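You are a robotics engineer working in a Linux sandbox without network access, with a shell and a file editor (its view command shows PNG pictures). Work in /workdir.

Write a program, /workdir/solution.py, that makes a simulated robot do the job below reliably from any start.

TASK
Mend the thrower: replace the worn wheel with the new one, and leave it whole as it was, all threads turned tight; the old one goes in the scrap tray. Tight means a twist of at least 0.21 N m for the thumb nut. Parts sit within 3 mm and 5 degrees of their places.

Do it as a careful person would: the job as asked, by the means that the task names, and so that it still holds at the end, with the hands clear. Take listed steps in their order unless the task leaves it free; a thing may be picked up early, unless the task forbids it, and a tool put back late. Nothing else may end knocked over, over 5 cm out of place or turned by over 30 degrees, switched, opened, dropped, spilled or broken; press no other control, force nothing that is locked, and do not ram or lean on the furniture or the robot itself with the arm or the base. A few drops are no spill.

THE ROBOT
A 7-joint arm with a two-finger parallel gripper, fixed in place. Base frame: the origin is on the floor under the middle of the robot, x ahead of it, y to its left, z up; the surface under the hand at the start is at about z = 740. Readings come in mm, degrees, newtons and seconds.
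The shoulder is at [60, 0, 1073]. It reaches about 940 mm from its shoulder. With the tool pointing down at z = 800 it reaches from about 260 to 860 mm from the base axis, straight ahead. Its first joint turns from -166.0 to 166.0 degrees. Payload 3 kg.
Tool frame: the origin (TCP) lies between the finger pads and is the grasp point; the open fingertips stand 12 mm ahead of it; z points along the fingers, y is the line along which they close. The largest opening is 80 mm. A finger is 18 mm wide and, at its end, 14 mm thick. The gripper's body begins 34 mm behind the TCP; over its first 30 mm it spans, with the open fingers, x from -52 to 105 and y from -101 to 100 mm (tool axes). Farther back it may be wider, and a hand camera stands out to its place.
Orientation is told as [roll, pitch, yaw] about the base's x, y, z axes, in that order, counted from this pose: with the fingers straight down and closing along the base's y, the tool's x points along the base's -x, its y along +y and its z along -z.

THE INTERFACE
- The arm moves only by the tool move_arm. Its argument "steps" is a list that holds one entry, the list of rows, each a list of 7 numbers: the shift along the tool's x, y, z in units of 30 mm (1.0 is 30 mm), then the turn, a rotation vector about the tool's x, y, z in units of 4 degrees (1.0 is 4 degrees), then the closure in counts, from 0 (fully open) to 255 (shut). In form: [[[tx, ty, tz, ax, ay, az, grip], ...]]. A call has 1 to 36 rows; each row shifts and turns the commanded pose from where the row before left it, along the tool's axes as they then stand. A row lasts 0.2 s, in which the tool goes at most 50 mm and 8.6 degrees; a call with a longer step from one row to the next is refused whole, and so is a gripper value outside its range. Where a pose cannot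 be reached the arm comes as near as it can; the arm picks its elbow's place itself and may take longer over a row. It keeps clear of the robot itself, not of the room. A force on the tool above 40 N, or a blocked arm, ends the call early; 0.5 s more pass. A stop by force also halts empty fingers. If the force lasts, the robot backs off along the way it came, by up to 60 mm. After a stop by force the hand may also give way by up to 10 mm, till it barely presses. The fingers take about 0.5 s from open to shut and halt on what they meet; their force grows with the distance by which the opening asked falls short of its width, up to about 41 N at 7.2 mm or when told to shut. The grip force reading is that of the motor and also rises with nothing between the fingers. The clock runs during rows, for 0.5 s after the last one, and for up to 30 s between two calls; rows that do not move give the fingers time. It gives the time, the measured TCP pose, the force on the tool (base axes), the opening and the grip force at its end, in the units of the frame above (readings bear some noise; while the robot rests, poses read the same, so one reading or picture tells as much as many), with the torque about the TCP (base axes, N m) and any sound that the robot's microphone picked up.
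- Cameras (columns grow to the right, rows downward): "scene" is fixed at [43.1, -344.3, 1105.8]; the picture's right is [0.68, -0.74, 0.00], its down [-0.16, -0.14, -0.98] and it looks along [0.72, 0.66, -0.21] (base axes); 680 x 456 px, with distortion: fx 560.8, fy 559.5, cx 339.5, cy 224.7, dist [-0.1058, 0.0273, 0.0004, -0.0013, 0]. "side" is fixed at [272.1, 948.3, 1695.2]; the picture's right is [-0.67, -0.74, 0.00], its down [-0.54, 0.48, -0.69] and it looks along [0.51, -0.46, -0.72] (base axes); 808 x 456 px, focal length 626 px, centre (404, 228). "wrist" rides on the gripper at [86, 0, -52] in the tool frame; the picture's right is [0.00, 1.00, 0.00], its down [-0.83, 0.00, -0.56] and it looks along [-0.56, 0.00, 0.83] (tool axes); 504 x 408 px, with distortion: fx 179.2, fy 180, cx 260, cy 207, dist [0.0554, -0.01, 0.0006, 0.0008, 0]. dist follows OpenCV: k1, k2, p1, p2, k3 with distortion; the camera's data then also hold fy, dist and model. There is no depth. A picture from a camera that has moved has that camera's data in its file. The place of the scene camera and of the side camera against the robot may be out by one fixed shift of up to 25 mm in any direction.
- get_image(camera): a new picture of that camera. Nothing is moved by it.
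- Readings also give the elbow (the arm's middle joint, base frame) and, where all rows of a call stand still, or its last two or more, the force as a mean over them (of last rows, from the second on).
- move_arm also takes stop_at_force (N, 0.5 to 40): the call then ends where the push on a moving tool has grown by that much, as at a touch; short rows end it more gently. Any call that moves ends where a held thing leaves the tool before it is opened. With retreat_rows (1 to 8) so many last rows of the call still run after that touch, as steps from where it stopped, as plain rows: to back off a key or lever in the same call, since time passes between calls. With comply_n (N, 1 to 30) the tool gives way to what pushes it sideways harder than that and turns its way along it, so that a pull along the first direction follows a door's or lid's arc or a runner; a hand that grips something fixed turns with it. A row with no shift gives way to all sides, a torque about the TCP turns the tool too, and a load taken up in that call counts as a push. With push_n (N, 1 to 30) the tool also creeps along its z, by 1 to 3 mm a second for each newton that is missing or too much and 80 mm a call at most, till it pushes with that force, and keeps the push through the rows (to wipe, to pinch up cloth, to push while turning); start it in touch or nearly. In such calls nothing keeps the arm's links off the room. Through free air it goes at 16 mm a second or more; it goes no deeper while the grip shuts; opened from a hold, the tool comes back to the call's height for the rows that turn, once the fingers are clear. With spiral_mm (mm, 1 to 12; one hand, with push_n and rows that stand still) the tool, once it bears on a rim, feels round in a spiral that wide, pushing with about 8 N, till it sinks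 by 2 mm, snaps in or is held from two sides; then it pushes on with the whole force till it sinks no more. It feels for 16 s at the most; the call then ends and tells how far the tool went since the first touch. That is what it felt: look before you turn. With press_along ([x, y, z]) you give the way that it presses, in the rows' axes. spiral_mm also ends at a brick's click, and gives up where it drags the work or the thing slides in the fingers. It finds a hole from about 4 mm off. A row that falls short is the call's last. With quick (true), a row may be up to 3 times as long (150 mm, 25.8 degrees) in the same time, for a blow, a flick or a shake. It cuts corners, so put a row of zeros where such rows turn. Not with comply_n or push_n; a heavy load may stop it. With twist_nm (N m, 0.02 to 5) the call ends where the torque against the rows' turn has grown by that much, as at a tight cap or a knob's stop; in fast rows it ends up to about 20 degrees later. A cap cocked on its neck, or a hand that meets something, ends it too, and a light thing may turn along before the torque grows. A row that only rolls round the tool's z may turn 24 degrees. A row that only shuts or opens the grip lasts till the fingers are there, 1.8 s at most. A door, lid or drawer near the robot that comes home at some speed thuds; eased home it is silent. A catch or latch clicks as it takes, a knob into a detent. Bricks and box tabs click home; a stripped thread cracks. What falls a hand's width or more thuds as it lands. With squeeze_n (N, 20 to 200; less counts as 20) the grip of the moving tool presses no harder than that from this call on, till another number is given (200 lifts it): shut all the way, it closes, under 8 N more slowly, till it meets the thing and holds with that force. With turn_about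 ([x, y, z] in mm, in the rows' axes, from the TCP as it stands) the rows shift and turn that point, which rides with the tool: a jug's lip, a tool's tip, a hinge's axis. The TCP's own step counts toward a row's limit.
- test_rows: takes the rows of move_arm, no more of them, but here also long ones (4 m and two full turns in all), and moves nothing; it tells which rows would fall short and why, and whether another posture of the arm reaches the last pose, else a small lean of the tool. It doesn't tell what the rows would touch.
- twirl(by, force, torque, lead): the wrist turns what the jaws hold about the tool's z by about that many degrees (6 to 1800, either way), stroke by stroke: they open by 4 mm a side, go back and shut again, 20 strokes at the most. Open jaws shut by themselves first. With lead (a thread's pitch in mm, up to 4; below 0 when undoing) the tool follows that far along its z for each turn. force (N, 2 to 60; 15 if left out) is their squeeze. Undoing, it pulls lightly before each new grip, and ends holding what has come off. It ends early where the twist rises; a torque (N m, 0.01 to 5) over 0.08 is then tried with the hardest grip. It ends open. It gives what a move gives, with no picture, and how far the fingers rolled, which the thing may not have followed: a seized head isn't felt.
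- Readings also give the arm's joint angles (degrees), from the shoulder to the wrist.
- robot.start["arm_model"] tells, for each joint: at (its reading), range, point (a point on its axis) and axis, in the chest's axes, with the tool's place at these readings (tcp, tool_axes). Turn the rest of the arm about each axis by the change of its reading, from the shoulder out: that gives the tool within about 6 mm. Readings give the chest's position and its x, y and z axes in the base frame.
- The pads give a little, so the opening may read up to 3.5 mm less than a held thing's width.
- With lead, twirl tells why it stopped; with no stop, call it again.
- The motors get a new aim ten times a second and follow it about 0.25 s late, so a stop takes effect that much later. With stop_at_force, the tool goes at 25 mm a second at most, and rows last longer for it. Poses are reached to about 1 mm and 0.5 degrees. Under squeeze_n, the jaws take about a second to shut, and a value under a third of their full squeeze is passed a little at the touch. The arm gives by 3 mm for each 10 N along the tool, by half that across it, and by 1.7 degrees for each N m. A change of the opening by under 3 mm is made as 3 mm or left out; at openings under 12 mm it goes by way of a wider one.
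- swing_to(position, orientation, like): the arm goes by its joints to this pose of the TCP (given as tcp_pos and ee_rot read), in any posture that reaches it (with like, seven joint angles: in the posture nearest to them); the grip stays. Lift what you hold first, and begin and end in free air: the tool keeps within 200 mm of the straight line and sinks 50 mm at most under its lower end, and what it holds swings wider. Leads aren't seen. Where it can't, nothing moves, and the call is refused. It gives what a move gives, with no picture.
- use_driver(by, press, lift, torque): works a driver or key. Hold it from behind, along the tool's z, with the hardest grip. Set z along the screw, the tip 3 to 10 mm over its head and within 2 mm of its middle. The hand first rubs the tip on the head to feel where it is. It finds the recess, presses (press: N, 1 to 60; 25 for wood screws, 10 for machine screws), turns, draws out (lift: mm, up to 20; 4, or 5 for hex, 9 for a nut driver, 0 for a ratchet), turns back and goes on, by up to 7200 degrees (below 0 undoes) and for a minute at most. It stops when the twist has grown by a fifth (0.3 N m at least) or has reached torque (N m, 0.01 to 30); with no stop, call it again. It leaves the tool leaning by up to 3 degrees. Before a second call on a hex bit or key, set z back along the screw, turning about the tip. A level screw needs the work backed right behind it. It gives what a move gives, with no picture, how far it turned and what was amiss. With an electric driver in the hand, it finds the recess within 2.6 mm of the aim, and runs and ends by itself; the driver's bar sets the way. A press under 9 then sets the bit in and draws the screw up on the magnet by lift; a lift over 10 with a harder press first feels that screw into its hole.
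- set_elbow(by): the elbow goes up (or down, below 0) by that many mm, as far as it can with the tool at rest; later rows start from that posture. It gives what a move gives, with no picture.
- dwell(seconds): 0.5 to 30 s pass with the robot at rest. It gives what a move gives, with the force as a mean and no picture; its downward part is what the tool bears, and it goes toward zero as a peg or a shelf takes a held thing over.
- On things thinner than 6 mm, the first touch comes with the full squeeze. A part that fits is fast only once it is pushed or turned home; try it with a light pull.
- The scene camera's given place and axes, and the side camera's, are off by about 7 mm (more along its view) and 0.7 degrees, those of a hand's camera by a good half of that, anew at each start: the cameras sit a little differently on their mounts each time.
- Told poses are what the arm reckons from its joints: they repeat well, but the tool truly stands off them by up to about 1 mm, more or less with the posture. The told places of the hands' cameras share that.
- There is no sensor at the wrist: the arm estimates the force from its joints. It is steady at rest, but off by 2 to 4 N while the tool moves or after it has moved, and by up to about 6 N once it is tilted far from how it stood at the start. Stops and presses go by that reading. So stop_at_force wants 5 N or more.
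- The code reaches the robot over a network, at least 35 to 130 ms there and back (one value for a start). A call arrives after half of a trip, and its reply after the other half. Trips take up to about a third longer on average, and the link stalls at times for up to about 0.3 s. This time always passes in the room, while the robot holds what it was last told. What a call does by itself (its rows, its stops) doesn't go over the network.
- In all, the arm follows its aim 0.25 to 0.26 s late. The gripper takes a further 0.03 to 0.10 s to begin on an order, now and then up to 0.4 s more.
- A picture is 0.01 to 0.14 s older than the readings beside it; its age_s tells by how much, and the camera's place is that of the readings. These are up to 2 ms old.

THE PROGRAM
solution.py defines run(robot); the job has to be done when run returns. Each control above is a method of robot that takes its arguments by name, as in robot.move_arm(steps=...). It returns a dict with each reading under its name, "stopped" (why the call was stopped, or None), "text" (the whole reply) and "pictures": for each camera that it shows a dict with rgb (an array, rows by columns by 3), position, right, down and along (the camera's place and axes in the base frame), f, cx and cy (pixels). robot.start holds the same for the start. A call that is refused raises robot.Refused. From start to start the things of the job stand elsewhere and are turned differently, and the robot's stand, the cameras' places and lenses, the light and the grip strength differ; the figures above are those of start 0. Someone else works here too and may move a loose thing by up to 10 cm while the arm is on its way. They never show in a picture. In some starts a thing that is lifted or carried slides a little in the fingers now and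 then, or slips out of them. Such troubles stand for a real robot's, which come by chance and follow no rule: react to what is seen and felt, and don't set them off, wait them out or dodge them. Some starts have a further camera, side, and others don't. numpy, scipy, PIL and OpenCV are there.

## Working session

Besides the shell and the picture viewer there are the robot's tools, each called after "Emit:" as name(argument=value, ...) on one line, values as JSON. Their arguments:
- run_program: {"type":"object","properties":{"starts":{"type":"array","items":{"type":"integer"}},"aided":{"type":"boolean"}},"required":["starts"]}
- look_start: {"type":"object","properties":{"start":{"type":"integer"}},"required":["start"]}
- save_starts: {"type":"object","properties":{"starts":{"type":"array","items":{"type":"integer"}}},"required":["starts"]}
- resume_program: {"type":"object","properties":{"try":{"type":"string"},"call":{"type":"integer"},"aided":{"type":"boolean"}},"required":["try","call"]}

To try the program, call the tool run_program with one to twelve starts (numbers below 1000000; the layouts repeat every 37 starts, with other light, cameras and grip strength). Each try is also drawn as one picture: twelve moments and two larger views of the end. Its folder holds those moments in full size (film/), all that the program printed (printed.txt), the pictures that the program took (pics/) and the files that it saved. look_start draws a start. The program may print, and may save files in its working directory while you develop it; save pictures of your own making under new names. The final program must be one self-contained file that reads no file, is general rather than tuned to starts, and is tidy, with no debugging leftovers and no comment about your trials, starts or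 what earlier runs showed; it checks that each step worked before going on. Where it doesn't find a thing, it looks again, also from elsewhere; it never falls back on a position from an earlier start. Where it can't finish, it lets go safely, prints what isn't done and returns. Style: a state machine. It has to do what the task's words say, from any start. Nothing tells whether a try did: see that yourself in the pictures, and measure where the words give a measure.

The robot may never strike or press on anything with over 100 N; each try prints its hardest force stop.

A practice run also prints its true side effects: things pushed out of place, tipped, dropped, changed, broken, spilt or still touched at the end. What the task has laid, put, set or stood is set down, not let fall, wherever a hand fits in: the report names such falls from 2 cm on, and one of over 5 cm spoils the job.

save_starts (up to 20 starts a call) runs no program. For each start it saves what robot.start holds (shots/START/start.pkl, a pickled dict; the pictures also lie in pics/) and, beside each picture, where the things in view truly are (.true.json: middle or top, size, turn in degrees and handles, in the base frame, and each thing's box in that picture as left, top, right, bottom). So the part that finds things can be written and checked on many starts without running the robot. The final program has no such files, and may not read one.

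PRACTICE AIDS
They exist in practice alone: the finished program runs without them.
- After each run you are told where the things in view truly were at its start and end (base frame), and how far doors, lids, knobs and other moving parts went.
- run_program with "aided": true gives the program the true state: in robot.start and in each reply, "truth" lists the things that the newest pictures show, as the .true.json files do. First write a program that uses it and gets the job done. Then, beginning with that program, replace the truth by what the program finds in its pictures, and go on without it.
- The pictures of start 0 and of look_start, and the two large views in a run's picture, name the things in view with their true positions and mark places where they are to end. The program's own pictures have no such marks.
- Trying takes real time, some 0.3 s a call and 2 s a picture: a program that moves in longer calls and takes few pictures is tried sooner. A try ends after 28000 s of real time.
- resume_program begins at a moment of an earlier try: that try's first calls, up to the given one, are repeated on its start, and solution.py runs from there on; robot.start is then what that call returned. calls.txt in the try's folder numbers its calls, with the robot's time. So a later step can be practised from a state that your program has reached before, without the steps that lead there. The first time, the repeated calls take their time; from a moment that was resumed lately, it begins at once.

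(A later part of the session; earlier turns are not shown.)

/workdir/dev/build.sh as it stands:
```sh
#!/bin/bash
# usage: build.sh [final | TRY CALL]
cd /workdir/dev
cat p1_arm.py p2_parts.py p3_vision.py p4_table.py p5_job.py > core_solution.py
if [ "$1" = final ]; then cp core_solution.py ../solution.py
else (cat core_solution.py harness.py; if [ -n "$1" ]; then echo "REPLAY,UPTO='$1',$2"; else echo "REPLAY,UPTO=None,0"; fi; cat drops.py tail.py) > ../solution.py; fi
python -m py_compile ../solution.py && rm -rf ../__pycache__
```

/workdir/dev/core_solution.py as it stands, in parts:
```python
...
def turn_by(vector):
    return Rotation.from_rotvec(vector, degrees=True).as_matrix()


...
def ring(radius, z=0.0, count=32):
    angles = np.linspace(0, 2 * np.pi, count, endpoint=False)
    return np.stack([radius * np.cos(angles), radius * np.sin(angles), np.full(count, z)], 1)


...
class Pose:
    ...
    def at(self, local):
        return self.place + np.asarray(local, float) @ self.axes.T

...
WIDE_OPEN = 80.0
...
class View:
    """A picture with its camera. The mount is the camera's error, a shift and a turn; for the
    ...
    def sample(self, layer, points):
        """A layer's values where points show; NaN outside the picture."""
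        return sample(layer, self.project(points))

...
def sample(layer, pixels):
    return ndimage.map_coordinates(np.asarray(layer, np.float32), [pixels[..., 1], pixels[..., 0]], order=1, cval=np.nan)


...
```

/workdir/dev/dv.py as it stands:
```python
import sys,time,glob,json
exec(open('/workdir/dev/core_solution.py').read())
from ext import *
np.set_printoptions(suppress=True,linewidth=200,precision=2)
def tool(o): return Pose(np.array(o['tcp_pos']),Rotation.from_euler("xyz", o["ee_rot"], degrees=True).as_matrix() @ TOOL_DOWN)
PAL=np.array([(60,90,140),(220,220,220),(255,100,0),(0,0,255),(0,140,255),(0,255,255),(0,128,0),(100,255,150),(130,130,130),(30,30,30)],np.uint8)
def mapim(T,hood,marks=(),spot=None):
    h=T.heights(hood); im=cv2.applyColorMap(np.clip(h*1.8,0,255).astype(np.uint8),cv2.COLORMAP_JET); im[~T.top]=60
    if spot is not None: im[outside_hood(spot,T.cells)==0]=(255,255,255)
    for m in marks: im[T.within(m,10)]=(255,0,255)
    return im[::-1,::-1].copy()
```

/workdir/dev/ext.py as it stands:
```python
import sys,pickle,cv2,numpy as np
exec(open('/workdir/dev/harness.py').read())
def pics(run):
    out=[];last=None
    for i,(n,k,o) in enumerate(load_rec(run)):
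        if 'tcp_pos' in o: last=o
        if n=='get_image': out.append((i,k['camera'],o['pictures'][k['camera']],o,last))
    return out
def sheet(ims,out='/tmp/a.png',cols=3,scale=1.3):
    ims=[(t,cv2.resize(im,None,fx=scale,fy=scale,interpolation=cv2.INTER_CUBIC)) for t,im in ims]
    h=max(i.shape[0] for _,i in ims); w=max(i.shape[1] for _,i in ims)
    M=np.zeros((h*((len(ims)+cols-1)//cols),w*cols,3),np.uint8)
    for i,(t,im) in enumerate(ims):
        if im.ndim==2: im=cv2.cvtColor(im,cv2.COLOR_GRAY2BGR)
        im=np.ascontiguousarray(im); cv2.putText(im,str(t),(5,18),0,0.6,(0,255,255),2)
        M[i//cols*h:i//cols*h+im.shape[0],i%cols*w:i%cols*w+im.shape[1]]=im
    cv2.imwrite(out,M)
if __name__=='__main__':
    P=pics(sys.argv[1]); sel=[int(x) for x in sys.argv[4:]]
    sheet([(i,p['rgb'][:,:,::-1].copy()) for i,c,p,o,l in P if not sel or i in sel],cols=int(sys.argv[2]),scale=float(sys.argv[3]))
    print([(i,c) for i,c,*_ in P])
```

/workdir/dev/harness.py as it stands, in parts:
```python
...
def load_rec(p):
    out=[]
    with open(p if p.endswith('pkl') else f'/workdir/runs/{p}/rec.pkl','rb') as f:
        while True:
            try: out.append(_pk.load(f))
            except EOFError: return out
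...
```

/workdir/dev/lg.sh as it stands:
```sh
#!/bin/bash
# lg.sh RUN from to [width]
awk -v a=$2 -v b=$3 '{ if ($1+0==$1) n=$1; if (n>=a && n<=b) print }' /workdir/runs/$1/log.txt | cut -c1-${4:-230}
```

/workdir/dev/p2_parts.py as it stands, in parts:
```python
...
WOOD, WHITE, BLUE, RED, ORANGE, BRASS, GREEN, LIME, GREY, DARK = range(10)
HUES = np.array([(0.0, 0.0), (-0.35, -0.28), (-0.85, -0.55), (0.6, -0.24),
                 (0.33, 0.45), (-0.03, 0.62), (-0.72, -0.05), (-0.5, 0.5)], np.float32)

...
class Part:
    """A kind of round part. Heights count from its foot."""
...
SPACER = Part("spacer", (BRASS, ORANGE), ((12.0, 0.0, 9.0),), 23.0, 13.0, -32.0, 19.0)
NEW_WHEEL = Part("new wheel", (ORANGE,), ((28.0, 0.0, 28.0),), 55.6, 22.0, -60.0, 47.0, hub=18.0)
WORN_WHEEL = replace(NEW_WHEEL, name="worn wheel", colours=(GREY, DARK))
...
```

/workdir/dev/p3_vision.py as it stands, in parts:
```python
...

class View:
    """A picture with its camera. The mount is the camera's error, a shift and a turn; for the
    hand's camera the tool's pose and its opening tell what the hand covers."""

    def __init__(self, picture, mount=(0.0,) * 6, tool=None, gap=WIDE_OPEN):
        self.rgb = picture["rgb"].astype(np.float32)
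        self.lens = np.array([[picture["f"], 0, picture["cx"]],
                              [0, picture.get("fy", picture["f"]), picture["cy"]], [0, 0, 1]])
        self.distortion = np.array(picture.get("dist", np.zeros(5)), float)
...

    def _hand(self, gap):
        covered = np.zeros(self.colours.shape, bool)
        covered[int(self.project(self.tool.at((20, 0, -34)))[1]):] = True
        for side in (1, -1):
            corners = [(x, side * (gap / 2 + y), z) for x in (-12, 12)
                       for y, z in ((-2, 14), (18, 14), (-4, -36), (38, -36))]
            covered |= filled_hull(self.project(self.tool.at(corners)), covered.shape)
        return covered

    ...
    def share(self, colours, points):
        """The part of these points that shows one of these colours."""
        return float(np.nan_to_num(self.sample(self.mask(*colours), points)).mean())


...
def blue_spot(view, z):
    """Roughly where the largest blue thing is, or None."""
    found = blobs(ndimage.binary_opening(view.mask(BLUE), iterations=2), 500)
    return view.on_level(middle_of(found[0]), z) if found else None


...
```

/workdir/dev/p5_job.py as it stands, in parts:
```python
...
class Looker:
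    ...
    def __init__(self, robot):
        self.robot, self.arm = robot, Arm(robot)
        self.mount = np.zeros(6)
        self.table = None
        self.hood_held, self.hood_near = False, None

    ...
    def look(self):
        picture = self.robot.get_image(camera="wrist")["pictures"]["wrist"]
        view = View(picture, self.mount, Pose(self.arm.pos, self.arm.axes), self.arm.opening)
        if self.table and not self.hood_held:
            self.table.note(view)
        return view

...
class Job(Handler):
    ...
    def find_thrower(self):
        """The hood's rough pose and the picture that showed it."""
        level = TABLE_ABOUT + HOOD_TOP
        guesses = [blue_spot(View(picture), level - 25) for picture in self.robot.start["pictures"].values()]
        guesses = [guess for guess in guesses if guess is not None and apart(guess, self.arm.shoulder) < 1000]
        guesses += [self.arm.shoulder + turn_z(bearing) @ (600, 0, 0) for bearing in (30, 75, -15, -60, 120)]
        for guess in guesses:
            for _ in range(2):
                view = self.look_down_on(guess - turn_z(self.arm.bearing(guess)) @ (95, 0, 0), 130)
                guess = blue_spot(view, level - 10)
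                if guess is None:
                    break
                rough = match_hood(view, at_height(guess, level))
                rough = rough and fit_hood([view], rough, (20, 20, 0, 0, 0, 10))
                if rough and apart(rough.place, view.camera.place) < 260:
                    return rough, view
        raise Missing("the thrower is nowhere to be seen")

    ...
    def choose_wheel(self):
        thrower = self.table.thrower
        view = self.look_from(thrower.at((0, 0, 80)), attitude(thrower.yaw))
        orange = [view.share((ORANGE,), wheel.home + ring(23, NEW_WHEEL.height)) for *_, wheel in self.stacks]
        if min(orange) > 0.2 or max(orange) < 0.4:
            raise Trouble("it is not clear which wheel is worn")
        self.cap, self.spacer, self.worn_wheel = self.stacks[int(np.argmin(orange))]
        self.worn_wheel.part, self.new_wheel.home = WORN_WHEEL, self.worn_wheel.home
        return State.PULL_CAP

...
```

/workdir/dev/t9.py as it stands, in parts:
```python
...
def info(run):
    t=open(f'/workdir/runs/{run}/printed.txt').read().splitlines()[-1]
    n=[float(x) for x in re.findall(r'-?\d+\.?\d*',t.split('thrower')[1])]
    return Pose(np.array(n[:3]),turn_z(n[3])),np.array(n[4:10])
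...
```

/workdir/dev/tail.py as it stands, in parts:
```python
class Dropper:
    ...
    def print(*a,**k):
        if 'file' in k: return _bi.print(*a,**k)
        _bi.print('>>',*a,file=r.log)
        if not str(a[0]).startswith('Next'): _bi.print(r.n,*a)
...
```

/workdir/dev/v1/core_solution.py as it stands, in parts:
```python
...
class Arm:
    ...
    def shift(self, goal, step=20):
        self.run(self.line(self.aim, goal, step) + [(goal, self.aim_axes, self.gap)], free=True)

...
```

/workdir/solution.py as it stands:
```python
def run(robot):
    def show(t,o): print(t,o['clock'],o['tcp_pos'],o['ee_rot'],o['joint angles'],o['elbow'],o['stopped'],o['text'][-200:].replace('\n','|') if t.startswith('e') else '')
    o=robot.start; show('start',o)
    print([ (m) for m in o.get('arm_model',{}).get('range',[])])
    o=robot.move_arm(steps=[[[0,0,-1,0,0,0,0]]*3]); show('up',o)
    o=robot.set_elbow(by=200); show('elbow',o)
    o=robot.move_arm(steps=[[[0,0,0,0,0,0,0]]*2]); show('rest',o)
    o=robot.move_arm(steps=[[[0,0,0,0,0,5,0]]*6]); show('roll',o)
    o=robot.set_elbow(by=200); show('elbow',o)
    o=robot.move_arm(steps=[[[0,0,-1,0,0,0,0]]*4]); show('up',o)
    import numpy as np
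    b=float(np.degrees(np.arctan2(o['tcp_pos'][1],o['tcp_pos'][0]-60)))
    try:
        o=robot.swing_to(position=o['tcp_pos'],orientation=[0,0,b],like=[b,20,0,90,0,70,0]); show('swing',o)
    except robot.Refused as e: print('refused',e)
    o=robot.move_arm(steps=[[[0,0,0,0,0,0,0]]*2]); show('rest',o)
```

```bash
cd /workdir/dev; ./lg.sh 021_start6 292 312 200 | grep -v creep; cat > cm.py <<'E'
from dv import *
ims=[]
for a in sys.argv[1:]:
    run,cs=a.split(':'); R=load_rec(run)
    for c in map(int,cs.split(',')):
        o=R[c][2]; last=[x[2] for x in R[:c] if 'tcp_pos' in x[2]][-1]
        v=View(o['pictures']['wrist'],np.zeros(6),tool(last),last['opening'])
        m=PAL[v.colours]; m[v.covered]//=2
        ims+=[(f'{run[4:]} {c}',v.rgb[:,:,::-1].astype(np.uint8).copy()),('',m)]
sheet(ims,cols=4,scale=1)
E
python cm.py 021_start25:176,179 021_start6:297,302,305,308
```

```text
292 fit_nuts/screw_on/leave_on_seat/set_gap 758.5 1 p 780.4 328.2 905.6 r 0.0 0.1 -72.6 F 2.1 -0.1 -1.8 Mz 0.08 op 12.4 0.1 sque=200  
294 fit_nuts/screw_on/leave_on_seat/rise 762.0 3 p 780.3 328.3 916.1 r 0.0 0.1 -72.6 F 0.4 0.1 -2.3 Mz -0.01 op 12.4 0.0  
295 ts/screw_on/start_nut/fetch/pick_up/travel/glide 768.2 27 p 530.9 488.9 917.6 r 0.0 30.2 120.1 F 1.1 0.1 -1.1 Mz 0.15 op 46.4 0.0  
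297 _nuts/screw_on/start_nut/fetch/pick_up/sees/look PIC thumb nut [781.0, 328.0, 867.0] y71 t0
298 ocate/search/look_down_on/look_from/travel/glide 776.7 16 p 551.7 511.2 978.1 r 0.0 -0.1 46.1 F 1.0 -0.2 -1.1 Mz 0.0 op 79.9 0.0  
299 ick_up/locate/search/look_down_on/look_from/look PIC 
300 ch/pick_up/locate/examine/look_from/travel/glide 778.4 4 p 584.5 541.2 917.4 r 0.1 0.1 45.7 F -0.2 1.5 -1.7 Mz 0.37 op 79.9 0.1  
302 _nut/fetch/pick_up/locate/examine/look_from/look PIC 
303 ch/pick_up/locate/examine/look_from/travel/glide 783.5 13 p 511.0 507.8 917.9 r 0.2 -0.1 -34.2 F 0.5 1.9 -1.2 Mz 0.15 op 79.9 0.0  
305 _nut/fetch/pick_up/locate/examine/look_from/look PIC 
306 ch/pick_up/locate/examine/look_from/travel/glide 794.7 31 p 566.0 489.1 918.4 r 0.3 -0.1 176.0 F 0.5 1.2 -1.1 Mz 0.21 op 79.9 0.0  
308 _nut/fetch/pick_up/locate/examine/look_from/look PIC 
>> The thumb nut is upright on the table, with room round it, tilted by 0 degrees.
309 ts/screw_on/start_nut/fetch/pick_up/travel/glide 801.4 9 p 531.0 489.7 918.6 r -0.3 30.0 -180.0 F 0.3 2.2 -1.9 Mz 0.08 op 46.1 0.0  
311 _nuts/screw_on/start_nut/fetch/pick_up/sees/look PIC 
312 ocate/search/look_down_on/look_from/travel/glide 811.2 23 p 551.5 512.2 979.3 r 0.0 0.1 46.1 F 0.8 0.7 -1.9 Mz 0.15 op 79.9 0.2  
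```

View /tmp/a.png

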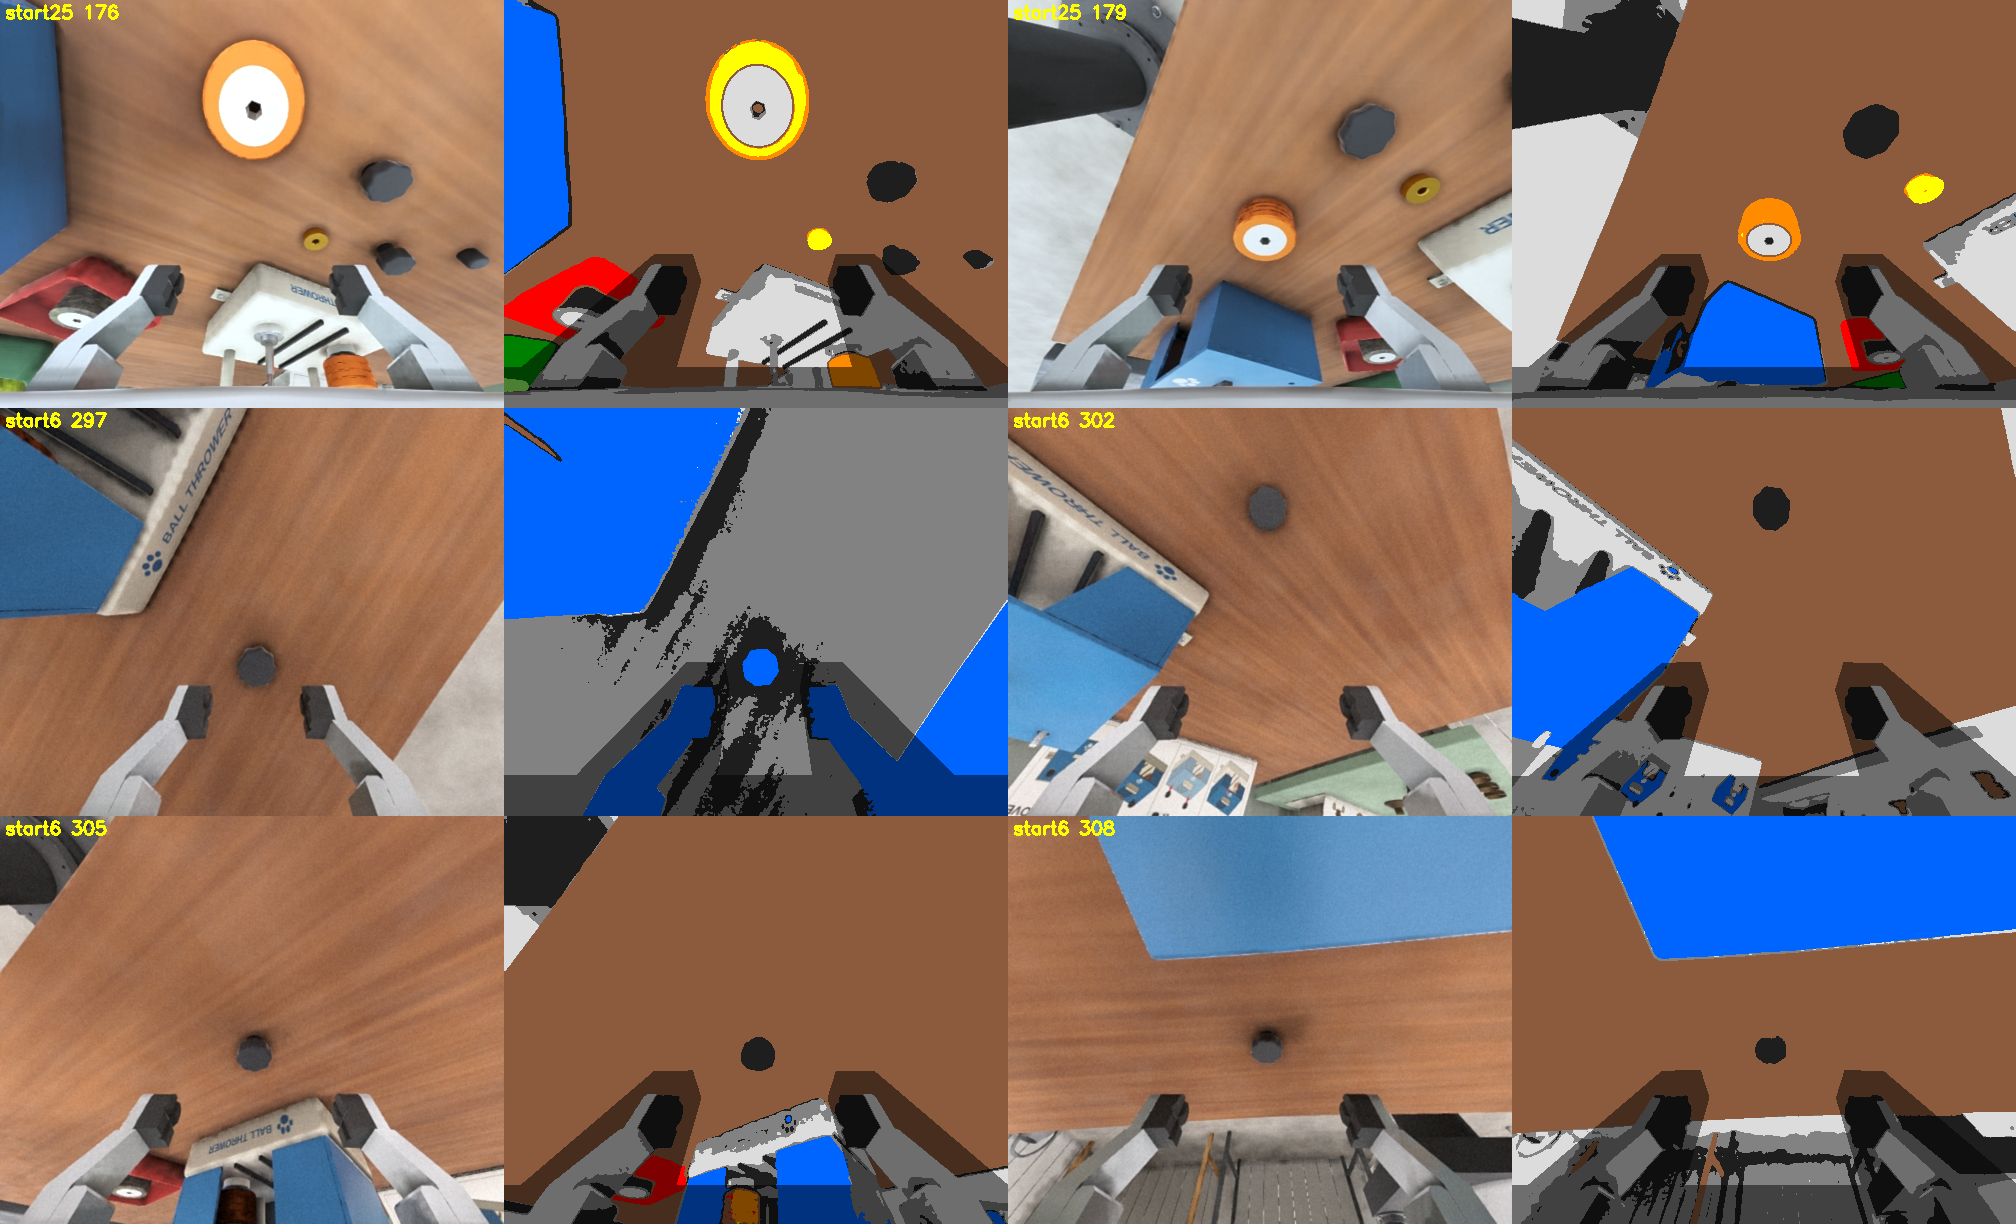

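```bash
cd /workdir/dev; ls ../shots | wc -l; ls ../shots | tr '\n' ' '; cat > t14.py <<'E'
from dv import *
import pickle,os
# wood hue by mean shift from a fixed prior, for all start pictures and a sample of run pictures
def wood(rgb,prior):
    logs=np.log(cv2.GaussianBlur(rgb.astype(np.float32),(0,0),0.7)+10)[::2,::2]; hue=logs[...,:2]-logs[...,1:]; w=np.array(prior); n=0
    for spread in (0.25,0.15,0.1,0.08):
        near=np.linalg.norm(hue-w,axis=2)<spread
        if near.sum()>500: w=np.median(hue[near],0); n=near.mean(); li=np.median(logs.mean(2)[near])
    return w,n,(li if n else 0)
for d in sorted(os.listdir('../shots'),key=int):
    s=pickle.load(open(f'../shots/{d}/start.pkl','rb'))
    print(d,*[f"{c} {wood(p['rgb'],(0.35,0.28))[0]} {wood(p['rgb'],(0.35,0.28))[1]:.2f}" for c,p in s['pictures'].items()],s['pictures']['wrist']['f'])
E
python t14.py
```

```text
37
0 1 10 11 12 13 14 15 16 17 18 19 2 20 21 22 23 24 25 26 27 28 29 3 30 31 32 33 34 35 36 4 5 6 7 8 9 0 scene [0.31 0.2 ] 0.30 wrist [0.31 0.21] 0.26 side [0.29 0.2 ] 0.34 179.2
1 scene [0.22 0.18] 0.34 wrist [0.4  0.29] 0.28 side [0.35 0.26] 0.24 179.2
2 scene [0.34 0.28] 0.31 wrist [0.27 0.25] 0.40 side [0.36 0.29] 0.27 179.2
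3 scene [0.26 0.18] 0.38 wrist [0.26 0.21] 0.26 side [0.26 0.2 ] 0.38 179.2
4 scene [0.31 0.23] 0.26 wrist [0.28 0.2 ] 0.20 side [0.3  0.24] 0.26 179.2
5 scene [0.3  0.24] 0.35 wrist [0.33 0.26] 0.51 side [0.36 0.26] 0.18 179.2
6 scene [0.35 0.3 ] 0.30 wrist [0.36 0.32] 0.32 side [0.36 0.31] 0.29 179.2
7 scene [0.35 0.27] 0.19 wrist [0.31 0.26] 0.38 side [0.36 0.3 ] 0.39 179.2
8 scene [0.35 0.25] 0.34 wrist [0.33 0.28] 0.21 side [0.33 0.31] 0.17 179.2
9 scene [0.3  0.26] 0.28 wrist [0.26 0.24] 0.32 side [0.31 0.26] 0.27 179.2
10 scene [0.42 0.32] 0.27 wrist [0.27 0.23] 0.32 side [0.31 0.27] 0.16 179.2
11 scene [0.26 0.28] 0.27 wrist [0.28 0.23] 0.52 side [0.27 0.21] 0.11 179.2
12 scene [0.29 0.24] 0.34 wrist [0.29 0.24] 0.30 side [0.32 0.26] 0.36 179.2
13 scene [0.32 0.23] 0.25 wrist [0.31 0.22] 0.38 side [0.27 0.18] 0.37 179.2
14 scene [0.29 0.25] 0.22 wrist [0.32 0.27] 0.21 side [0.32 0.25] 0.26 179.2
15 scene [0.32 0.25] 0.36 wrist [0.27 0.22] 0.42 side [0.27 0.23] 0.33 179.2
16 scene [0.32 0.26] 0.31 wrist [0.32 0.24] 0.50 side [0.31 0.22] 0.29 179.2
17 scene [0.33 0.23] 0.17 wrist [0.3  0.24] 0.25 side [0.28 0.21] 0.26 179.2
18 scene [0.33 0.24] 0.34 wrist [0.3  0.22] 0.56 side [0.28 0.22] 0.26 179.2
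19 scene [0.32 0.25] 0.31 wrist [0.29 0.26] 0.39 side [0.29 0.25] 0.33 179.2
20 scene [0.32 0.29] 0.32 wrist [0.5 0.4] 0.46 side [0.33 0.3 ] 0.24 179.2
21 scene [0.31 0.18] 0.21 wrist [0.31 0.21] 0.35 side [0.3  0.22] 0.29 179.2
22 scene [0.27 0.22] 0.29 wrist [0.27 0.21] 0.42 side [0.26 0.2 ] 0.24 179.2
23 scene [0.28 0.21] 0.20 wrist [0.28 0.23] 0.28 side [0.29 0.23] 0.26 179.2
24 scene [0.31 0.21] 0.30 wrist [0.26 0.18] 0.30 side [0.29 0.21] 0.29 179.2
25 scene [0.3  0.27] 0.20 wrist [0.28 0.28] 0.26 side [0.33 0.31] 0.34 179.2
26 scene [0.28 0.25] 0.34 wrist [0.26 0.22] 0.41 side [0.29 0.23] 0.20 179.2
27 scene [0.27 0.2 ] 0.28 wrist [0.32 0.26] 0.20 side [0.31 0.26] 0.33 179.2
28 scene [0.35 0.28] 0.16 wrist [0.33 0.28] 0.29 side [0.34 0.31] 0.31 179.2
29 scene [0.3  0.25] 0.27 wrist [0.31 0.26] 0.27 side [0.27 0.22] 0.35 179.2
30 scene [0.31 0.2 ] 0.20 wrist [0.28 0.23] 0.21 side [0.31 0.25] 0.32 179.2
31 scene [0.26 0.23] 0.30 wrist [0.29 0.22] 0.19 side [0.25 0.2 ] 0.24 179.2
32 scene [0.24 0.18] 0.27 wrist [0.25 0.19] 0.24 side [0.28 0.2 ] 0.33 179.2
33 scene [0.34 0.3 ] 0.23 wrist [0.31 0.27] 0.21 side [0.36 0.32] 0.19 179.2
34 scene [0.29 0.26] 0.15 wrist [0.31 0.3 ] 0.30 side [0.28 0.28] 0.24 179.2
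35 scene [0.36 0.29] 0.36 wrist [0.4  0.32] 0.34 side [0.23 0.21] 0.17 179.2
36 scene [0.32 0.22] 0.26 wrist [0.35 0.21] 0.29 side [0.34 0.24] 0.24 179.2
```

```bash
cd /workdir/dev; cat t9.py | head -30; python - <<'E'
from dbg import *
R=load_rec('021_start6'); 
for t in R[297][2]['truth']: print(t)
E
ls ../runs | tr '\n' ' '
```

```text
from dv import *
import re,os
def info(run):
    t=open(f'/workdir/runs/{run}/printed.txt').read().splitlines()[-1]
    n=[float(x) for x in re.findall(r'-?\d+\.?\d*',t.split('thrower')[1])]
    return Pose(np.array(n[:3]),turn_z(n[3])),np.array(n[4:10])
if __name__=='__main__':
  for run in sorted(r for r in os.listdir('/workdir/runs') if r[:3] in('016','017')):
    try: T,m=info(run)
    except Exception as e: continue
    log=[l for l in open(f'/workdir/runs/{run}/log.txt') if ' PIC' in l]
    P={i:(p,o,l) for i,c,p,o,l in pics(run)}
    out=[]
    for key,items in (('choose_wheel',[('worn',(-25,-57,-32),23),('cap',(-25,-57,-9),5),('base',(30,-50,-72),8)]),('survey/look ',[('nut',(56,-72,24),8)])):
        c=[int(l.split()[0]) for l in log if key in l]
        if not c: continue
        p,o,l=P[c[0]]; v=View(p,m,tool(l),l['opening'])
        light=np.log(cv2.GaussianBlur(v.rgb,(0,0),.7)+10).mean(2); wl=np.median(light[v.colours==WOOD])
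        for nm,c,r in items: out.append(f"{nm} {np.nanpercentile(v.sample(light-wl,T.at(c)+ring(r)),[10,50,90])}")
    print(run,*out)
{'name': 'drive wheel', 'centre': [700.0, 457.0, 809.0], 'size': [56.0, 56.0, 28.0], 'yaw': -90.0, 'tilt': 0, 'foot_top_z': [795.0, 823.0]}
{'name': 'new wheel', 'centre': [700.0, 343.0, 809.0], 'size': [56.0, 56.0, 28.0], 'yaw': -32.0, 'tilt': 0, 'foot_top_z': [795.0, 823.0]}
{'name': 'blue hood', 'centre': [725.0, 400.0, 831.0], 'size': [204.0, 164.0, 96.0], 'yaw': -90.0, 'tilt': 0, 'foot_top_z': [783.0, 879.0]}
{'name': 'thumb nut', 'centre': [532.0, 490.0, 752.0], 'size': [30.0, 30.0, 24.0], 'yaw': -73.0, 'tilt': 0, 'foot_top_z': [740.0, 764.0]}
{'name': 'thumb nut', 'centre': [781.0, 328.0, 867.0], 'size': [30.0, 30.0, 24.0], 'yaw': 71.0, 'tilt': 0, 'foot_top_z': [855.0, 879.0]}
{'name': 'thrower scrap', 'top': [657.0, 150.0, 744.0], 'size': [134.0, 114.0], 'yaw': -80.0}
{'name': 'scrap tray', 'centre': [657.0, 150.0, 755.0], 'size': [140.0, 120.0, 30.0], 'yaw': -80.0, 'tilt': 0, 'foot_top_z': [740.0, 770.0]}
003_start2 004_start2 005_start2 006_start2 007_start2 008_start2 009_start2 010_start2 011_start2 012_start2 013_start2 014_start0 015_start2 016_start0 016_start1 016_start19 016_start20 016_start27 016_start3 017_start1 017_start10 017_start19 017_start25 017_start27 017_start28 017_start29 017_start30 017_start34 017_start36 017_start4 017_start6 018_start2 019_start2 020_start0 020_start11 020_start12 020_start19 020_start36 020_start5 020_start7 020_start8 020_start9 021_start0 021_start1 021_start10 021_start19 021_start25 021_start27 021_start29 021_start36 021_start4 021_start6 022_start25 023_start25 
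```

```bash
cd /workdir/dev; cat > mk.py <<'E'
# compact dataset: one pickle a run with wrist pictures, tool, opening, truth
from t9 import *
import pickle
os.makedirs('ds',exist_ok=True)
for run in sorted(os.listdir('../runs')):
    if run[:3] not in sys.argv[1:] or os.path.exists(f'ds/{run}.pkl'): continue
    try: T,m=info(run)
    except Exception as e: print(run,'skip'); continue
    who={int(l.split()[0]):l.split()[1] for l in open(f'../runs/{run}/log.txt') if ' PIC' in l}
    out=[]; 
    with open(f'../runs/{run}/rec.pkl','rb') as f:
        n=-1
        while True:
            try: nm,k,o=pickle.load(f)
            except EOFError: break
            n+=1
            if 'tcp_pos' in o: last=o
            elif nm=='get_image' and 'wrist' in o['pictures'] and len(out)<110:
                out.append(dict(n=n,who=who.get(n,''),pic=o['pictures']['wrist'],tcp=last['tcp_pos'],rot=last['ee_rot'],opening=last['opening'],truth=o.get('truth',[])))
    pickle.dump(dict(T=(T.place,T.axes),mount=m,pics=out),open(f'ds/{run}.pkl','wb')); print(run,len(out))
E
python mk.py 016 017 020 021 | tr '\n' ';'
cat > t15.py <<'E'
from dv import *
import pickle,os
RINGS={'thumb nut':[('nut',8,12)],'shaft cap':[('cap',5,7)],'brass spacer':[('brass',9,4.5)],'new wheel':[('orange',23,14),('hub',12,14)],'worn wheel':[('worn',23,14)]}
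S={}
for fn in sorted(os.listdir('ds')):
    D=pickle.load(open('ds/'+fn,'rb')); T=Pose(*D['T']); acc=S.setdefault(int(fn.split('start')[1][:-4]),{})
    for P in D['pics'][:70]:
        tl=tool(dict(tcp_pos=P['tcp'],ee_rot=P['rot'])); v=View(P['pic'],D['mount'],tl,P['opening'])
        logs=np.log(cv2.GaussianBlur(v.rgb,(0,0),0.7)+10); hue=logs[...,:2]-logs[...,1:]; light=logs.mean(2)
        w=np.array([0.35,0.28])
        for spread in (0.25,0.15,0.1,0.08):
            near=np.linalg.norm(hue-w,axis=2)<spread
            if near.sum()>2000: w=np.median(hue[near],0); wl=np.median(light[near])
        acc.setdefault('wood',[]).append([*w,wl,0])
        def add(nm,pts):
            if np.linalg.norm(pts.mean(0)-v.camera.place)>260 or np.nanmax(np.r_[0,v.sample(v.covered,pts)])>0: return
            x=np.array([v.sample(l,pts) for l in (hue[...,0],hue[...,1],light-wl,v.rgb.max(2))]).T
            if not np.isnan(x).any(): acc.setdefault(nm,[]).append(np.median(x,0))
        hood=[t for t in P['truth'] if t['name']=='blue hood']
        on=hood and abs(hood[0]['centre'][2]-831)<3
        for t in P['truth']:
            if t['name'] in RINGS and t['tilt']==0 and (t['centre'][2]<765 or t['centre'][2]>860):
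                for nm,r,z in RINGS[t['name']]: add(nm,np.array(t['centre'])+ring(r,z))
            if t['name']=='thrower scrap': add('red',np.array(t['top'])+ring(40))
        if on and P['opening']>30: add('blue',T.at((-50,60,0))+ring(12))
        if hood and not on and hood[0]['centre'][2]<795 and 'choose' in P['who']: add('white',T.at((30,-45,-72))+ring(8))
pickle.dump(S,open('/tmp/S.pkl','wb'))
for k in ('wood','white','nut','cap','worn','blue','red','orange','brass'):
    print(k)
    for s in sorted(S):
        if k in S[s]:
            a=np.array(S[s][k]); print('  ',s,len(a),np.median(a,0),np.percentile(a[:,:3],10,0),np.percentile(a[:,:3],90,0)) if k in ('wood',) else None
    if k!='wood': print('  '.join(f"{s}:{np.median(S[s][k],0)[:3]}" for s in sorted(S) if k in S[s]))
E
python t15.py
```

```text
016_start0 39;016_start1 35;016_start19 63;016_start20 41;016_start27 40;016_start3 44;017_start1 44;017_start10 110;017_start19 45;017_start25 43;017_start27 39;017_start28 39;017_start29 41;017_start30 41;017_start34 39;017_start36 70;017_start4 14;017_start6 40;020_start0 83;020_start11 110;020_start12 77;020_start19 73;020_start36 77;020_start5 24;020_start7 110;020_start8 94;020_start9 81;021_start0 40;021_start1 48;021_start10 110;021_start19 45;021_start25 96;021_start27 40;021_start29 40;021_start36 43;021_start4 45;021_start6 110;wood
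   0 149 [0.3  0.2  4.76 0.  ] [0.3  0.19 4.7 ] [0.31 0.21 4.83]
   1 127 [0.4  0.29 4.72 0.  ] [0.39 0.28 4.64] [0.41 0.3  4.8 ]
   3 44 [0.27 0.2  4.8  0.  ] [0.26 0.19 4.73] [0.27 0.21 4.87]
   4 59 [0.29 0.2  4.73 0.  ] [0.28 0.18 4.67] [0.29 0.2  4.78]
   5 24 [0.33 0.25 4.84 0.  ] [0.32 0.24 4.76] [0.34 0.26 4.91]
   6 110 [0.36 0.3  4.82 0.  ] [0.35 0.29 4.74] [0.37 0.31 4.89]
   7 70 [0.32 0.25 4.78 0.  ] [0.31 0.24 4.71] [0.32 0.26 4.83]
   8 70 [0.34 0.28 4.78 0.  ] [0.33 0.27 4.72] [0.34 0.29 4.84]
   9 70 [0.26 0.24 4.69 0.  ] [0.26 0.24 4.62] [0.27 0.25 4.77]
   10 140 [0.28 0.22 4.67 0.  ] [0.27 0.21 4.61] [0.28 0.23 4.74]
   11 70 [0.28 0.22 4.77 0.  ] [0.28 0.21 4.69] [0.29 0.22 4.82]
   12 70 [0.29 0.24 4.69 0.  ] [0.28 0.22 4.63] [0.3  0.25 4.78]
   19 223 [0.3  0.26 4.73 0.  ] [0.29 0.25 4.62] [0.3  0.26 4.83]
   20 41 [0.5  0.39 4.7  0.  ] [0.18 0.13 4.64] [0.51 0.4  5.16]
   25 113 [0.28 0.27 4.91 0.  ] [0.27 0.26 4.84] [0.28 0.27 4.99]
   27 119 [0.32 0.26 4.73 0.  ] [0.32 0.25 4.67] [0.33 0.27 4.81]
   28 39 [0.34 0.27 4.81 0.  ] [0.33 0.26 4.76] [0.34 0.28 4.89]
   29 81 [0.3  0.26 4.81 0.  ] [0.29 0.25 4.75] [0.31 0.26 4.87]
   30 41 [0.29 0.23 4.86 0.  ] [0.28 0.22 4.8 ] [0.29 0.24 4.94]
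   34 39 [0.31 0.29 4.88 0.  ] [0.31 0.28 4.82] [0.31 0.3  4.95]
   36 183 [0.35 0.2  4.71 0.  ] [0.35 0.2  4.65] [0.36 0.21 4.78]
white
0:[-0.01 -0.01  0.62]  1:[0.07 0.07 0.67]  3:[-0.04  0.    0.65]  4:[-0.04 -0.01  0.67]  5:[0.   0.04 0.61]  6:[0.03 0.07 0.62]  7:[-0.02  0.02  0.6 ]  8:[0.01 0.06 0.63]  9:[-0.05  0.02  0.65]  10:[-0.04  0.    0.63]  12:[-0.03  0.02  0.65]  19:[-0.03  0.04  0.65]  20:[0.18 0.18 0.64]  25:[-0.04  0.02  0.6 ]  27:[0.01 0.04 0.65]  28:[0.01 0.06 0.66]  29:[-0.02  0.04  0.63]  30:[-0.02  0.    0.62]  34:[-0.    0.05  0.61]  36:[ 0.03 -0.    0.64]
nut
0:[-0.05 -0.13 -0.37]  1:[ 0.05 -0.04 -0.37]  3:[-0.1  -0.12 -0.42]  4:[-0.08 -0.13 -0.44]  5:[-0.02 -0.08 -0.43]  6:[ 0.02 -0.03 -0.42]  7:[-0.03 -0.08 -0.4 ]  8:[-0.02 -0.05 -0.43]  9:[-0.09 -0.09 -0.37]  10:[-0.08 -0.11 -0.36]  11:[-0.08 -0.12 -0.45]  12:[-0.07 -0.1  -0.39]  19:[-0.07 -0.08 -0.44]  20:[ 0.14  0.06 -0.41]  25:[-0.06 -0.06 -0.37]  27:[-0.03 -0.07 -0.42]  28:[-0.03 -0.05 -0.43]  29:[-0.06 -0.07 -0.4 ]  30:[-0.06 -0.1  -0.4 ]  34:[-0.03 -0.04 -0.41]  36:[-0.01 -0.13 -0.42]
cap
0:[-0.05 -0.13 -0.36]  1:[ 0.06 -0.03 -0.43]  3:[-0.09 -0.12 -0.44]  4:[-0.07 -0.13 -0.46]  6:[ 0.02 -0.02 -0.43]  7:[-0.03 -0.08 -0.56]  8:[-0.01 -0.05 -0.36]  9:[-0.09 -0.09 -0.33]  10:[-0.07 -0.11 -0.24]  12:[-0.06 -0.09 -0.47]  19:[-0.06 -0.07 -0.4 ]  20:[ 0.15  0.06 -0.26]  25:[-0.06 -0.06 -0.31]  27:[-0.03 -0.07 -0.48]  28:[-0.02 -0.05 -0.38]  29:[-0.05 -0.07 -0.39]  30:[-0.04 -0.09 -0.41]  34:[-0.02 -0.02 -0.42]  36:[-0.   -0.12 -0.36]
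worn
0:[-0.02 -0.03  0.02]  1:[0.07 0.05 0.1 ]  3:[-0.06 -0.02  0.19]  4:[-0.05 -0.04  0.06]  6:[ 0.05  0.08 -0.01]  7:[-0.    0.03  0.11]  8:[0.01 0.05 0.05]  9:[-0.07  0.01  0.07]  12:[-0.04  0.01  0.15]  19:[-0.04  0.03  0.08]  20:[0.18 0.17 0.04]  25:[-0.03  0.04  0.04]  27:[-0.    0.04  0.05]  28:[0.   0.05 0.05]  29:[-0.03  0.03  0.12]  30:[-0.03  0.01 -0.05]  34:[-0.    0.07  0.02]  36:[ 0.02 -0.02  0.05]
blue
0:[-0.48 -0.33  0.24]  1:[-0.4  -0.28  0.29]  3:[-0.55 -0.34  0.24]  4:[-0.5  -0.36  0.29]  5:[-0.46 -0.31  0.23]  6:[-0.58 -0.29  0.22]  7:[-0.45 -0.3   0.31]  8:[-0.48 -0.3   0.24]  9:[-0.55 -0.32  0.26]  10:[-0.52 -0.33  0.23]  11:[-0.66 -0.36  0.13]  12:[-0.52 -0.32  0.24]  19:[-0.49 -0.3   0.28]  20:[-0.31 -0.18  0.28]  25:[-0.49 -0.27  0.24]  27:[-0.45 -0.28  0.28]  28:[-0.48 -0.3   0.25]  29:[-0.49 -0.29  0.26]  30:[-0.48 -0.29  0.25]  34:[-0.46 -0.25  0.26]  36:[-0.44 -0.35  0.26]
red
0:[ 0.87 -0.05 -0.24]  1:[ 0.96  0.04 -0.12]  3:[ 0.84 -0.03 -0.2 ]  4:[ 0.8  -0.07 -0.08]  6:[ 0.89  0.05 -0.17]  8:[ 0.91  0.03 -0.22]  9:[ 0.85 -0.   -0.1 ]  10:[ 0.97  0.   -0.23]  12:[ 0.88 -0.01 -0.26]  19:[ 0.88  0.01 -0.2 ]  20:[ 1.03  0.14 -0.32]  25:[ 0.81  0.02 -0.2 ]  27:[ 0.89  0.01 -0.17]  28:[ 0.85  0.02 -0.32]  29:[ 0.91  0.02 -0.21]  30:[ 0.8  -0.03 -0.25]  34:[ 0.83  0.04 -0.33]  36:[ 0.92 -0.04 -0.19]
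orange
0:[0.53 0.75 0.09]  1:[0.65 0.82 0.11]  3:[ 0.58  0.75 -0.01]  4:[0.56 0.75 0.14]  5:[0.58 0.79 0.05]  6:[0.54 0.86 0.12]  7:[0.48 0.8  0.09]  8:[0.57 0.84 0.08]  9:[0.49 0.79 0.15]  10:[0.53 0.78 0.09]  11:[0.53 0.76 0.04]  12:[0.52 0.78 0.05]  19:[0.58 0.8  0.1 ]  20:[0.72 0.9  0.14]  25:[0.42 0.77 0.05]  27:[0.5  0.8  0.13]  28:[0.62 0.81 0.01]  29:[0.51 0.81 0.09]  30:[0.41 0.72 0.12]  34:[0.52 0.85 0.  ]  36:[0.62 0.75 0.09]
brass
0:[0.19 0.87 0.03]  1:[ 0.31  0.97 -0.25]  3:[0.11 0.82 0.37]  4:[ 0.18  0.88 -0.26]  6:[ 0.25  1.01 -0.26]  8:[0.18 0.9  0.26]  9:[0.08 0.86 0.38]  10:[ 0.17  0.91 -0.37]  12:[ 0.18  0.93 -0.3 ]  19:[ 0.18  0.93 -0.07]  20:[0.34 1.03 0.35]  25:[ 0.18  0.91 -0.24]  27:[ 0.22  0.95 -0.31]  28:[ 0.21  0.95 -0.33]  29:[ 0.2   0.94 -0.2 ]  30:[ 0.2   0.93 -0.27]  34:[ 0.21  0.98 -0.29]  36:[0.22 0.83 0.27]
```

```bash
cd /workdir/dev; python - <<'E'
s=open('p3_vision.py').read()
old=s[s.index("class View:"):s.index("    def _hand(self, gap):")]
new='''def hue_and_light(picture):
    logs = np.log(cv2.GaussianBlur(np.float32(picture["rgb"]), (0, 0), 0.7) + 10)
    return logs[..., :2] - logs[..., 1:], logs.mean(2)


def wood_hue(picture):
    """The hue that a camera gives to the table: a common one, with white common beside it."""
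    hue = hue_and_light(picture)[0].reshape(-1, 2)
    edges = np.arange(-0.5, 0.8, 0.01)
    counts = ndimage.gaussian_filter(np.histogram2d(*hue.T, bins=(edges, edges))[0], 3)
    pairs = counts * np.sqrt(ndimage.shift(counts, -100 * HUES[WHITE], order=0))
    return edges[list(np.unravel_index(pairs.argmax(), pairs.shape))] + 0.005


class View:
    """A picture with its camera. The mount is the camera's error, a shift and a turn; for the
    hand's camera the tool's pose and its opening tell what the hand covers."""

    def __init__(self, picture, wood, mount=(0.0,) * 6, tool=None, gap=WIDE_OPEN):
        self.rgb = picture["rgb"].astype(np.float32)
        self.lens = np.array([[picture["f"], 0, picture["cx"]],
                              [0, picture.get("fy", picture["f"]), picture["cy"]], [0, 0, 1]])
        self.distortion = np.array(picture.get("dist", np.zeros(5)), float)
        axes = np.array([picture["right"], picture["down"], picture["along"]]).T
        self.told = Pose(np.array(picture["position"], float), Rotation.from_matrix(axes).as_matrix())
        self.remount(mount)
        self.tool = tool
        hue, light = hue_and_light(picture)
        colours = np.linalg.norm((hue - wood)[:, :, None] - HUES, axis=3).argmin(2)
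        wooden = np.linalg.norm(hue - wood, axis=2) < 0.08
        self.light = light - np.median(light[wooden] if wooden.sum() > 2000 else light)
        shades = np.select([self.light < -0.12, self.light < 0.27], [DARK, GREY], WHITE)
        self.colours = np.where(colours == WHITE, shades, colours)
        self.covered = self._hand(gap) if tool else np.zeros(self.colours.shape, bool)

    def remount(self, mount):
        self.camera = Pose(self.told.at(mount[:3]), self.told.axes @ turn_by(mount[3:]))

'''
s=s.replace(old,new); open('p3_vision.py','w').write(s)
s=open('p2_parts.py').read()
s=s.replace("""HUES = np.array([(0.0, 0.0), (-0.35, -0.28), (-0.85, -0.55), (0.6, -0.24),
                 (0.33, 0.45), (-0.03, 0.62), (-0.72, -0.05), (-0.5, 0.5)], np.float32)""","""HUES = np.array([(0.0, 0.0), (-0.34, -0.26), (-0.85, -0.55), (0.58, -0.24),
                 (0.27, 0.48), (-0.1, 0.64), (-0.72, -0.05), (-0.55, 0.5)], np.float32)""")
s=s.replace('Part("new wheel", (ORANGE,),','Part("new wheel", (ORANGE, BRASS),')
open('p2_parts.py','w').write(s)
s=open('p5_job.py').read()
s=s.replace("        self.mount = np.zeros(6)\n        self.table = None\n","        self.wood, self.mount = wood_hue(robot.start[\"pictures\"][\"wrist\"]), np.zeros(6)\n        self.table = None\n")
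s=s.replace("View(picture, self.mount, Pose(","View(picture, self.wood, self.mount, Pose(")
s=s.replace("guesses = [blue_spot(View(picture), level - 25) for picture in self.robot.start[\"pictures\"].values()]","views = [View(picture, wood_hue(picture)) for picture in self.robot.start[\"pictures\"].values()]\n        guesses = [blue_spot(view, level - 25) for view in views]")
s=s.replace("view.share((ORANGE,), wheel","view.share(NEW_WHEEL.colours, wheel")
open('p5_job.py','w').write(s)
E
./build.sh; cat > t16.py <<'E'
from dv import *
import pickle,os
S=pickle.load(open('/tmp/S.pkl','rb'))
for d in sorted(os.listdir('../shots'),key=int):
    s=pickle.load(open(f'../shots/{d}/start.pkl','rb'))
    print(d,*[f"{c[:2]} {wood_hue(p)}" for c,p in s['pictures'].items()],np.median(S[int(d)]['wood'],0)[:2] if int(d) in S else '')
E
python t16.py
```

```text
0 sc [0.31 0.22] wr [0.32 0.21] si [0.29 0.21] [0.3 0.2]
1 sc [0.22 0.19] wr [0.41 0.29] si [0.34 0.26] [0.4  0.29]
2 sc [0.35 0.28] wr [0.28 0.25] si [0.36 0.3 ] 
3 sc [0.26 0.19] wr [0.27 0.21] si [0.26 0.21] [0.27 0.2 ]
4 sc [0.32 0.24] wr [0.29 0.2 ] si [0.31 0.25] [0.29 0.2 ]
5 sc [0.3  0.24] wr [0.33 0.26] si [0.36 0.26] [0.33 0.25]
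6 sc [0.36 0.3 ] wr [0.37 0.31] si [0.37 0.31] [0.36 0.3 ]
7 sc [0.35 0.27] wr [0.32 0.26] si [0.36 0.3 ] [0.32 0.25]
8 sc [0.34 0.25] wr [0.34 0.28] si [0.33 0.31] [0.34 0.28]
9 sc [0.31 0.26] wr [0.27 0.25] si [0.32 0.26] [0.26 0.24]
10 sc [0.42 0.33] wr [0.28 0.23] si [0.31 0.27] [0.28 0.22]
11 sc [0.26 0.28] wr [0.29 0.23] si [0.27 0.22] [0.28 0.22]
12 sc [0.29 0.24] wr [0.3  0.24] si [0.32 0.26] [0.29 0.24]
13 sc [0.32 0.24] wr [0.32 0.23] si [0.27 0.19] 
14 sc [0.3  0.26] wr [0.34 0.28] si [0.32 0.25] 
15 sc [0.32 0.25] wr [0.28 0.22] si [0.27 0.24] 
16 sc [0.32 0.26] wr [0.33 0.24] si [0.31 0.22] 
17 sc [0.33 0.24] wr [0.31 0.24] si [0.29 0.22] 
18 sc [0.34 0.24] wr [0.3  0.22] si [0.29 0.23] 
19 sc [0.32 0.25] wr [0.3  0.26] si [0.3  0.26] [0.3  0.26]
20 sc [0.32 0.3 ] wr [0.51 0.4 ] si [0.33 0.3 ] [0.5  0.39]
21 sc [0.31 0.19] wr [0.32 0.21] si [0.31 0.23] 
22 sc [0.28 0.23] wr [0.29 0.22] si [0.26 0.21] 
23 sc [0.29 0.22] wr [0.29 0.23] si [0.3  0.23] 
24 sc [0.31 0.21] wr [0.27 0.18] si [0.29 0.21] 
25 sc [0.3  0.28] wr [0.29 0.28] si [0.33 0.31] [0.28 0.27]
26 sc [0.28 0.25] wr [0.27 0.22] si [0.29 0.23] 
27 sc [0.28 0.21] wr [0.34 0.27] si [0.31 0.26] [0.32 0.26]
28 sc [0.35 0.29] wr [0.34 0.28] si [0.34 0.32] [0.34 0.27]
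29 sc [0.3  0.25] wr [0.32 0.26] si [0.27 0.22] [0.3  0.26]
30 sc [0.31 0.22] wr [0.3  0.24] si [0.32 0.25] [0.29 0.23]
31 sc [0.27 0.24] wr [0.3  0.22] si [0.26 0.21] 
32 sc [0.25 0.19] wr [0.27 0.2 ] si [0.28 0.21] 
33 sc [0.34 0.3 ] wr [0.32 0.27] si [0.36 0.32] 
34 sc [0.29 0.27] wr [0.32 0.29] si [0.28 0.27] [0.31 0.29]
35 sc [0.36 0.29] wr [0.41 0.32] si [0.23 0.22] 
36 sc [0.33 0.23] wr [0.36 0.21] si [0.34 0.24] [0.35 0.2 ]
```

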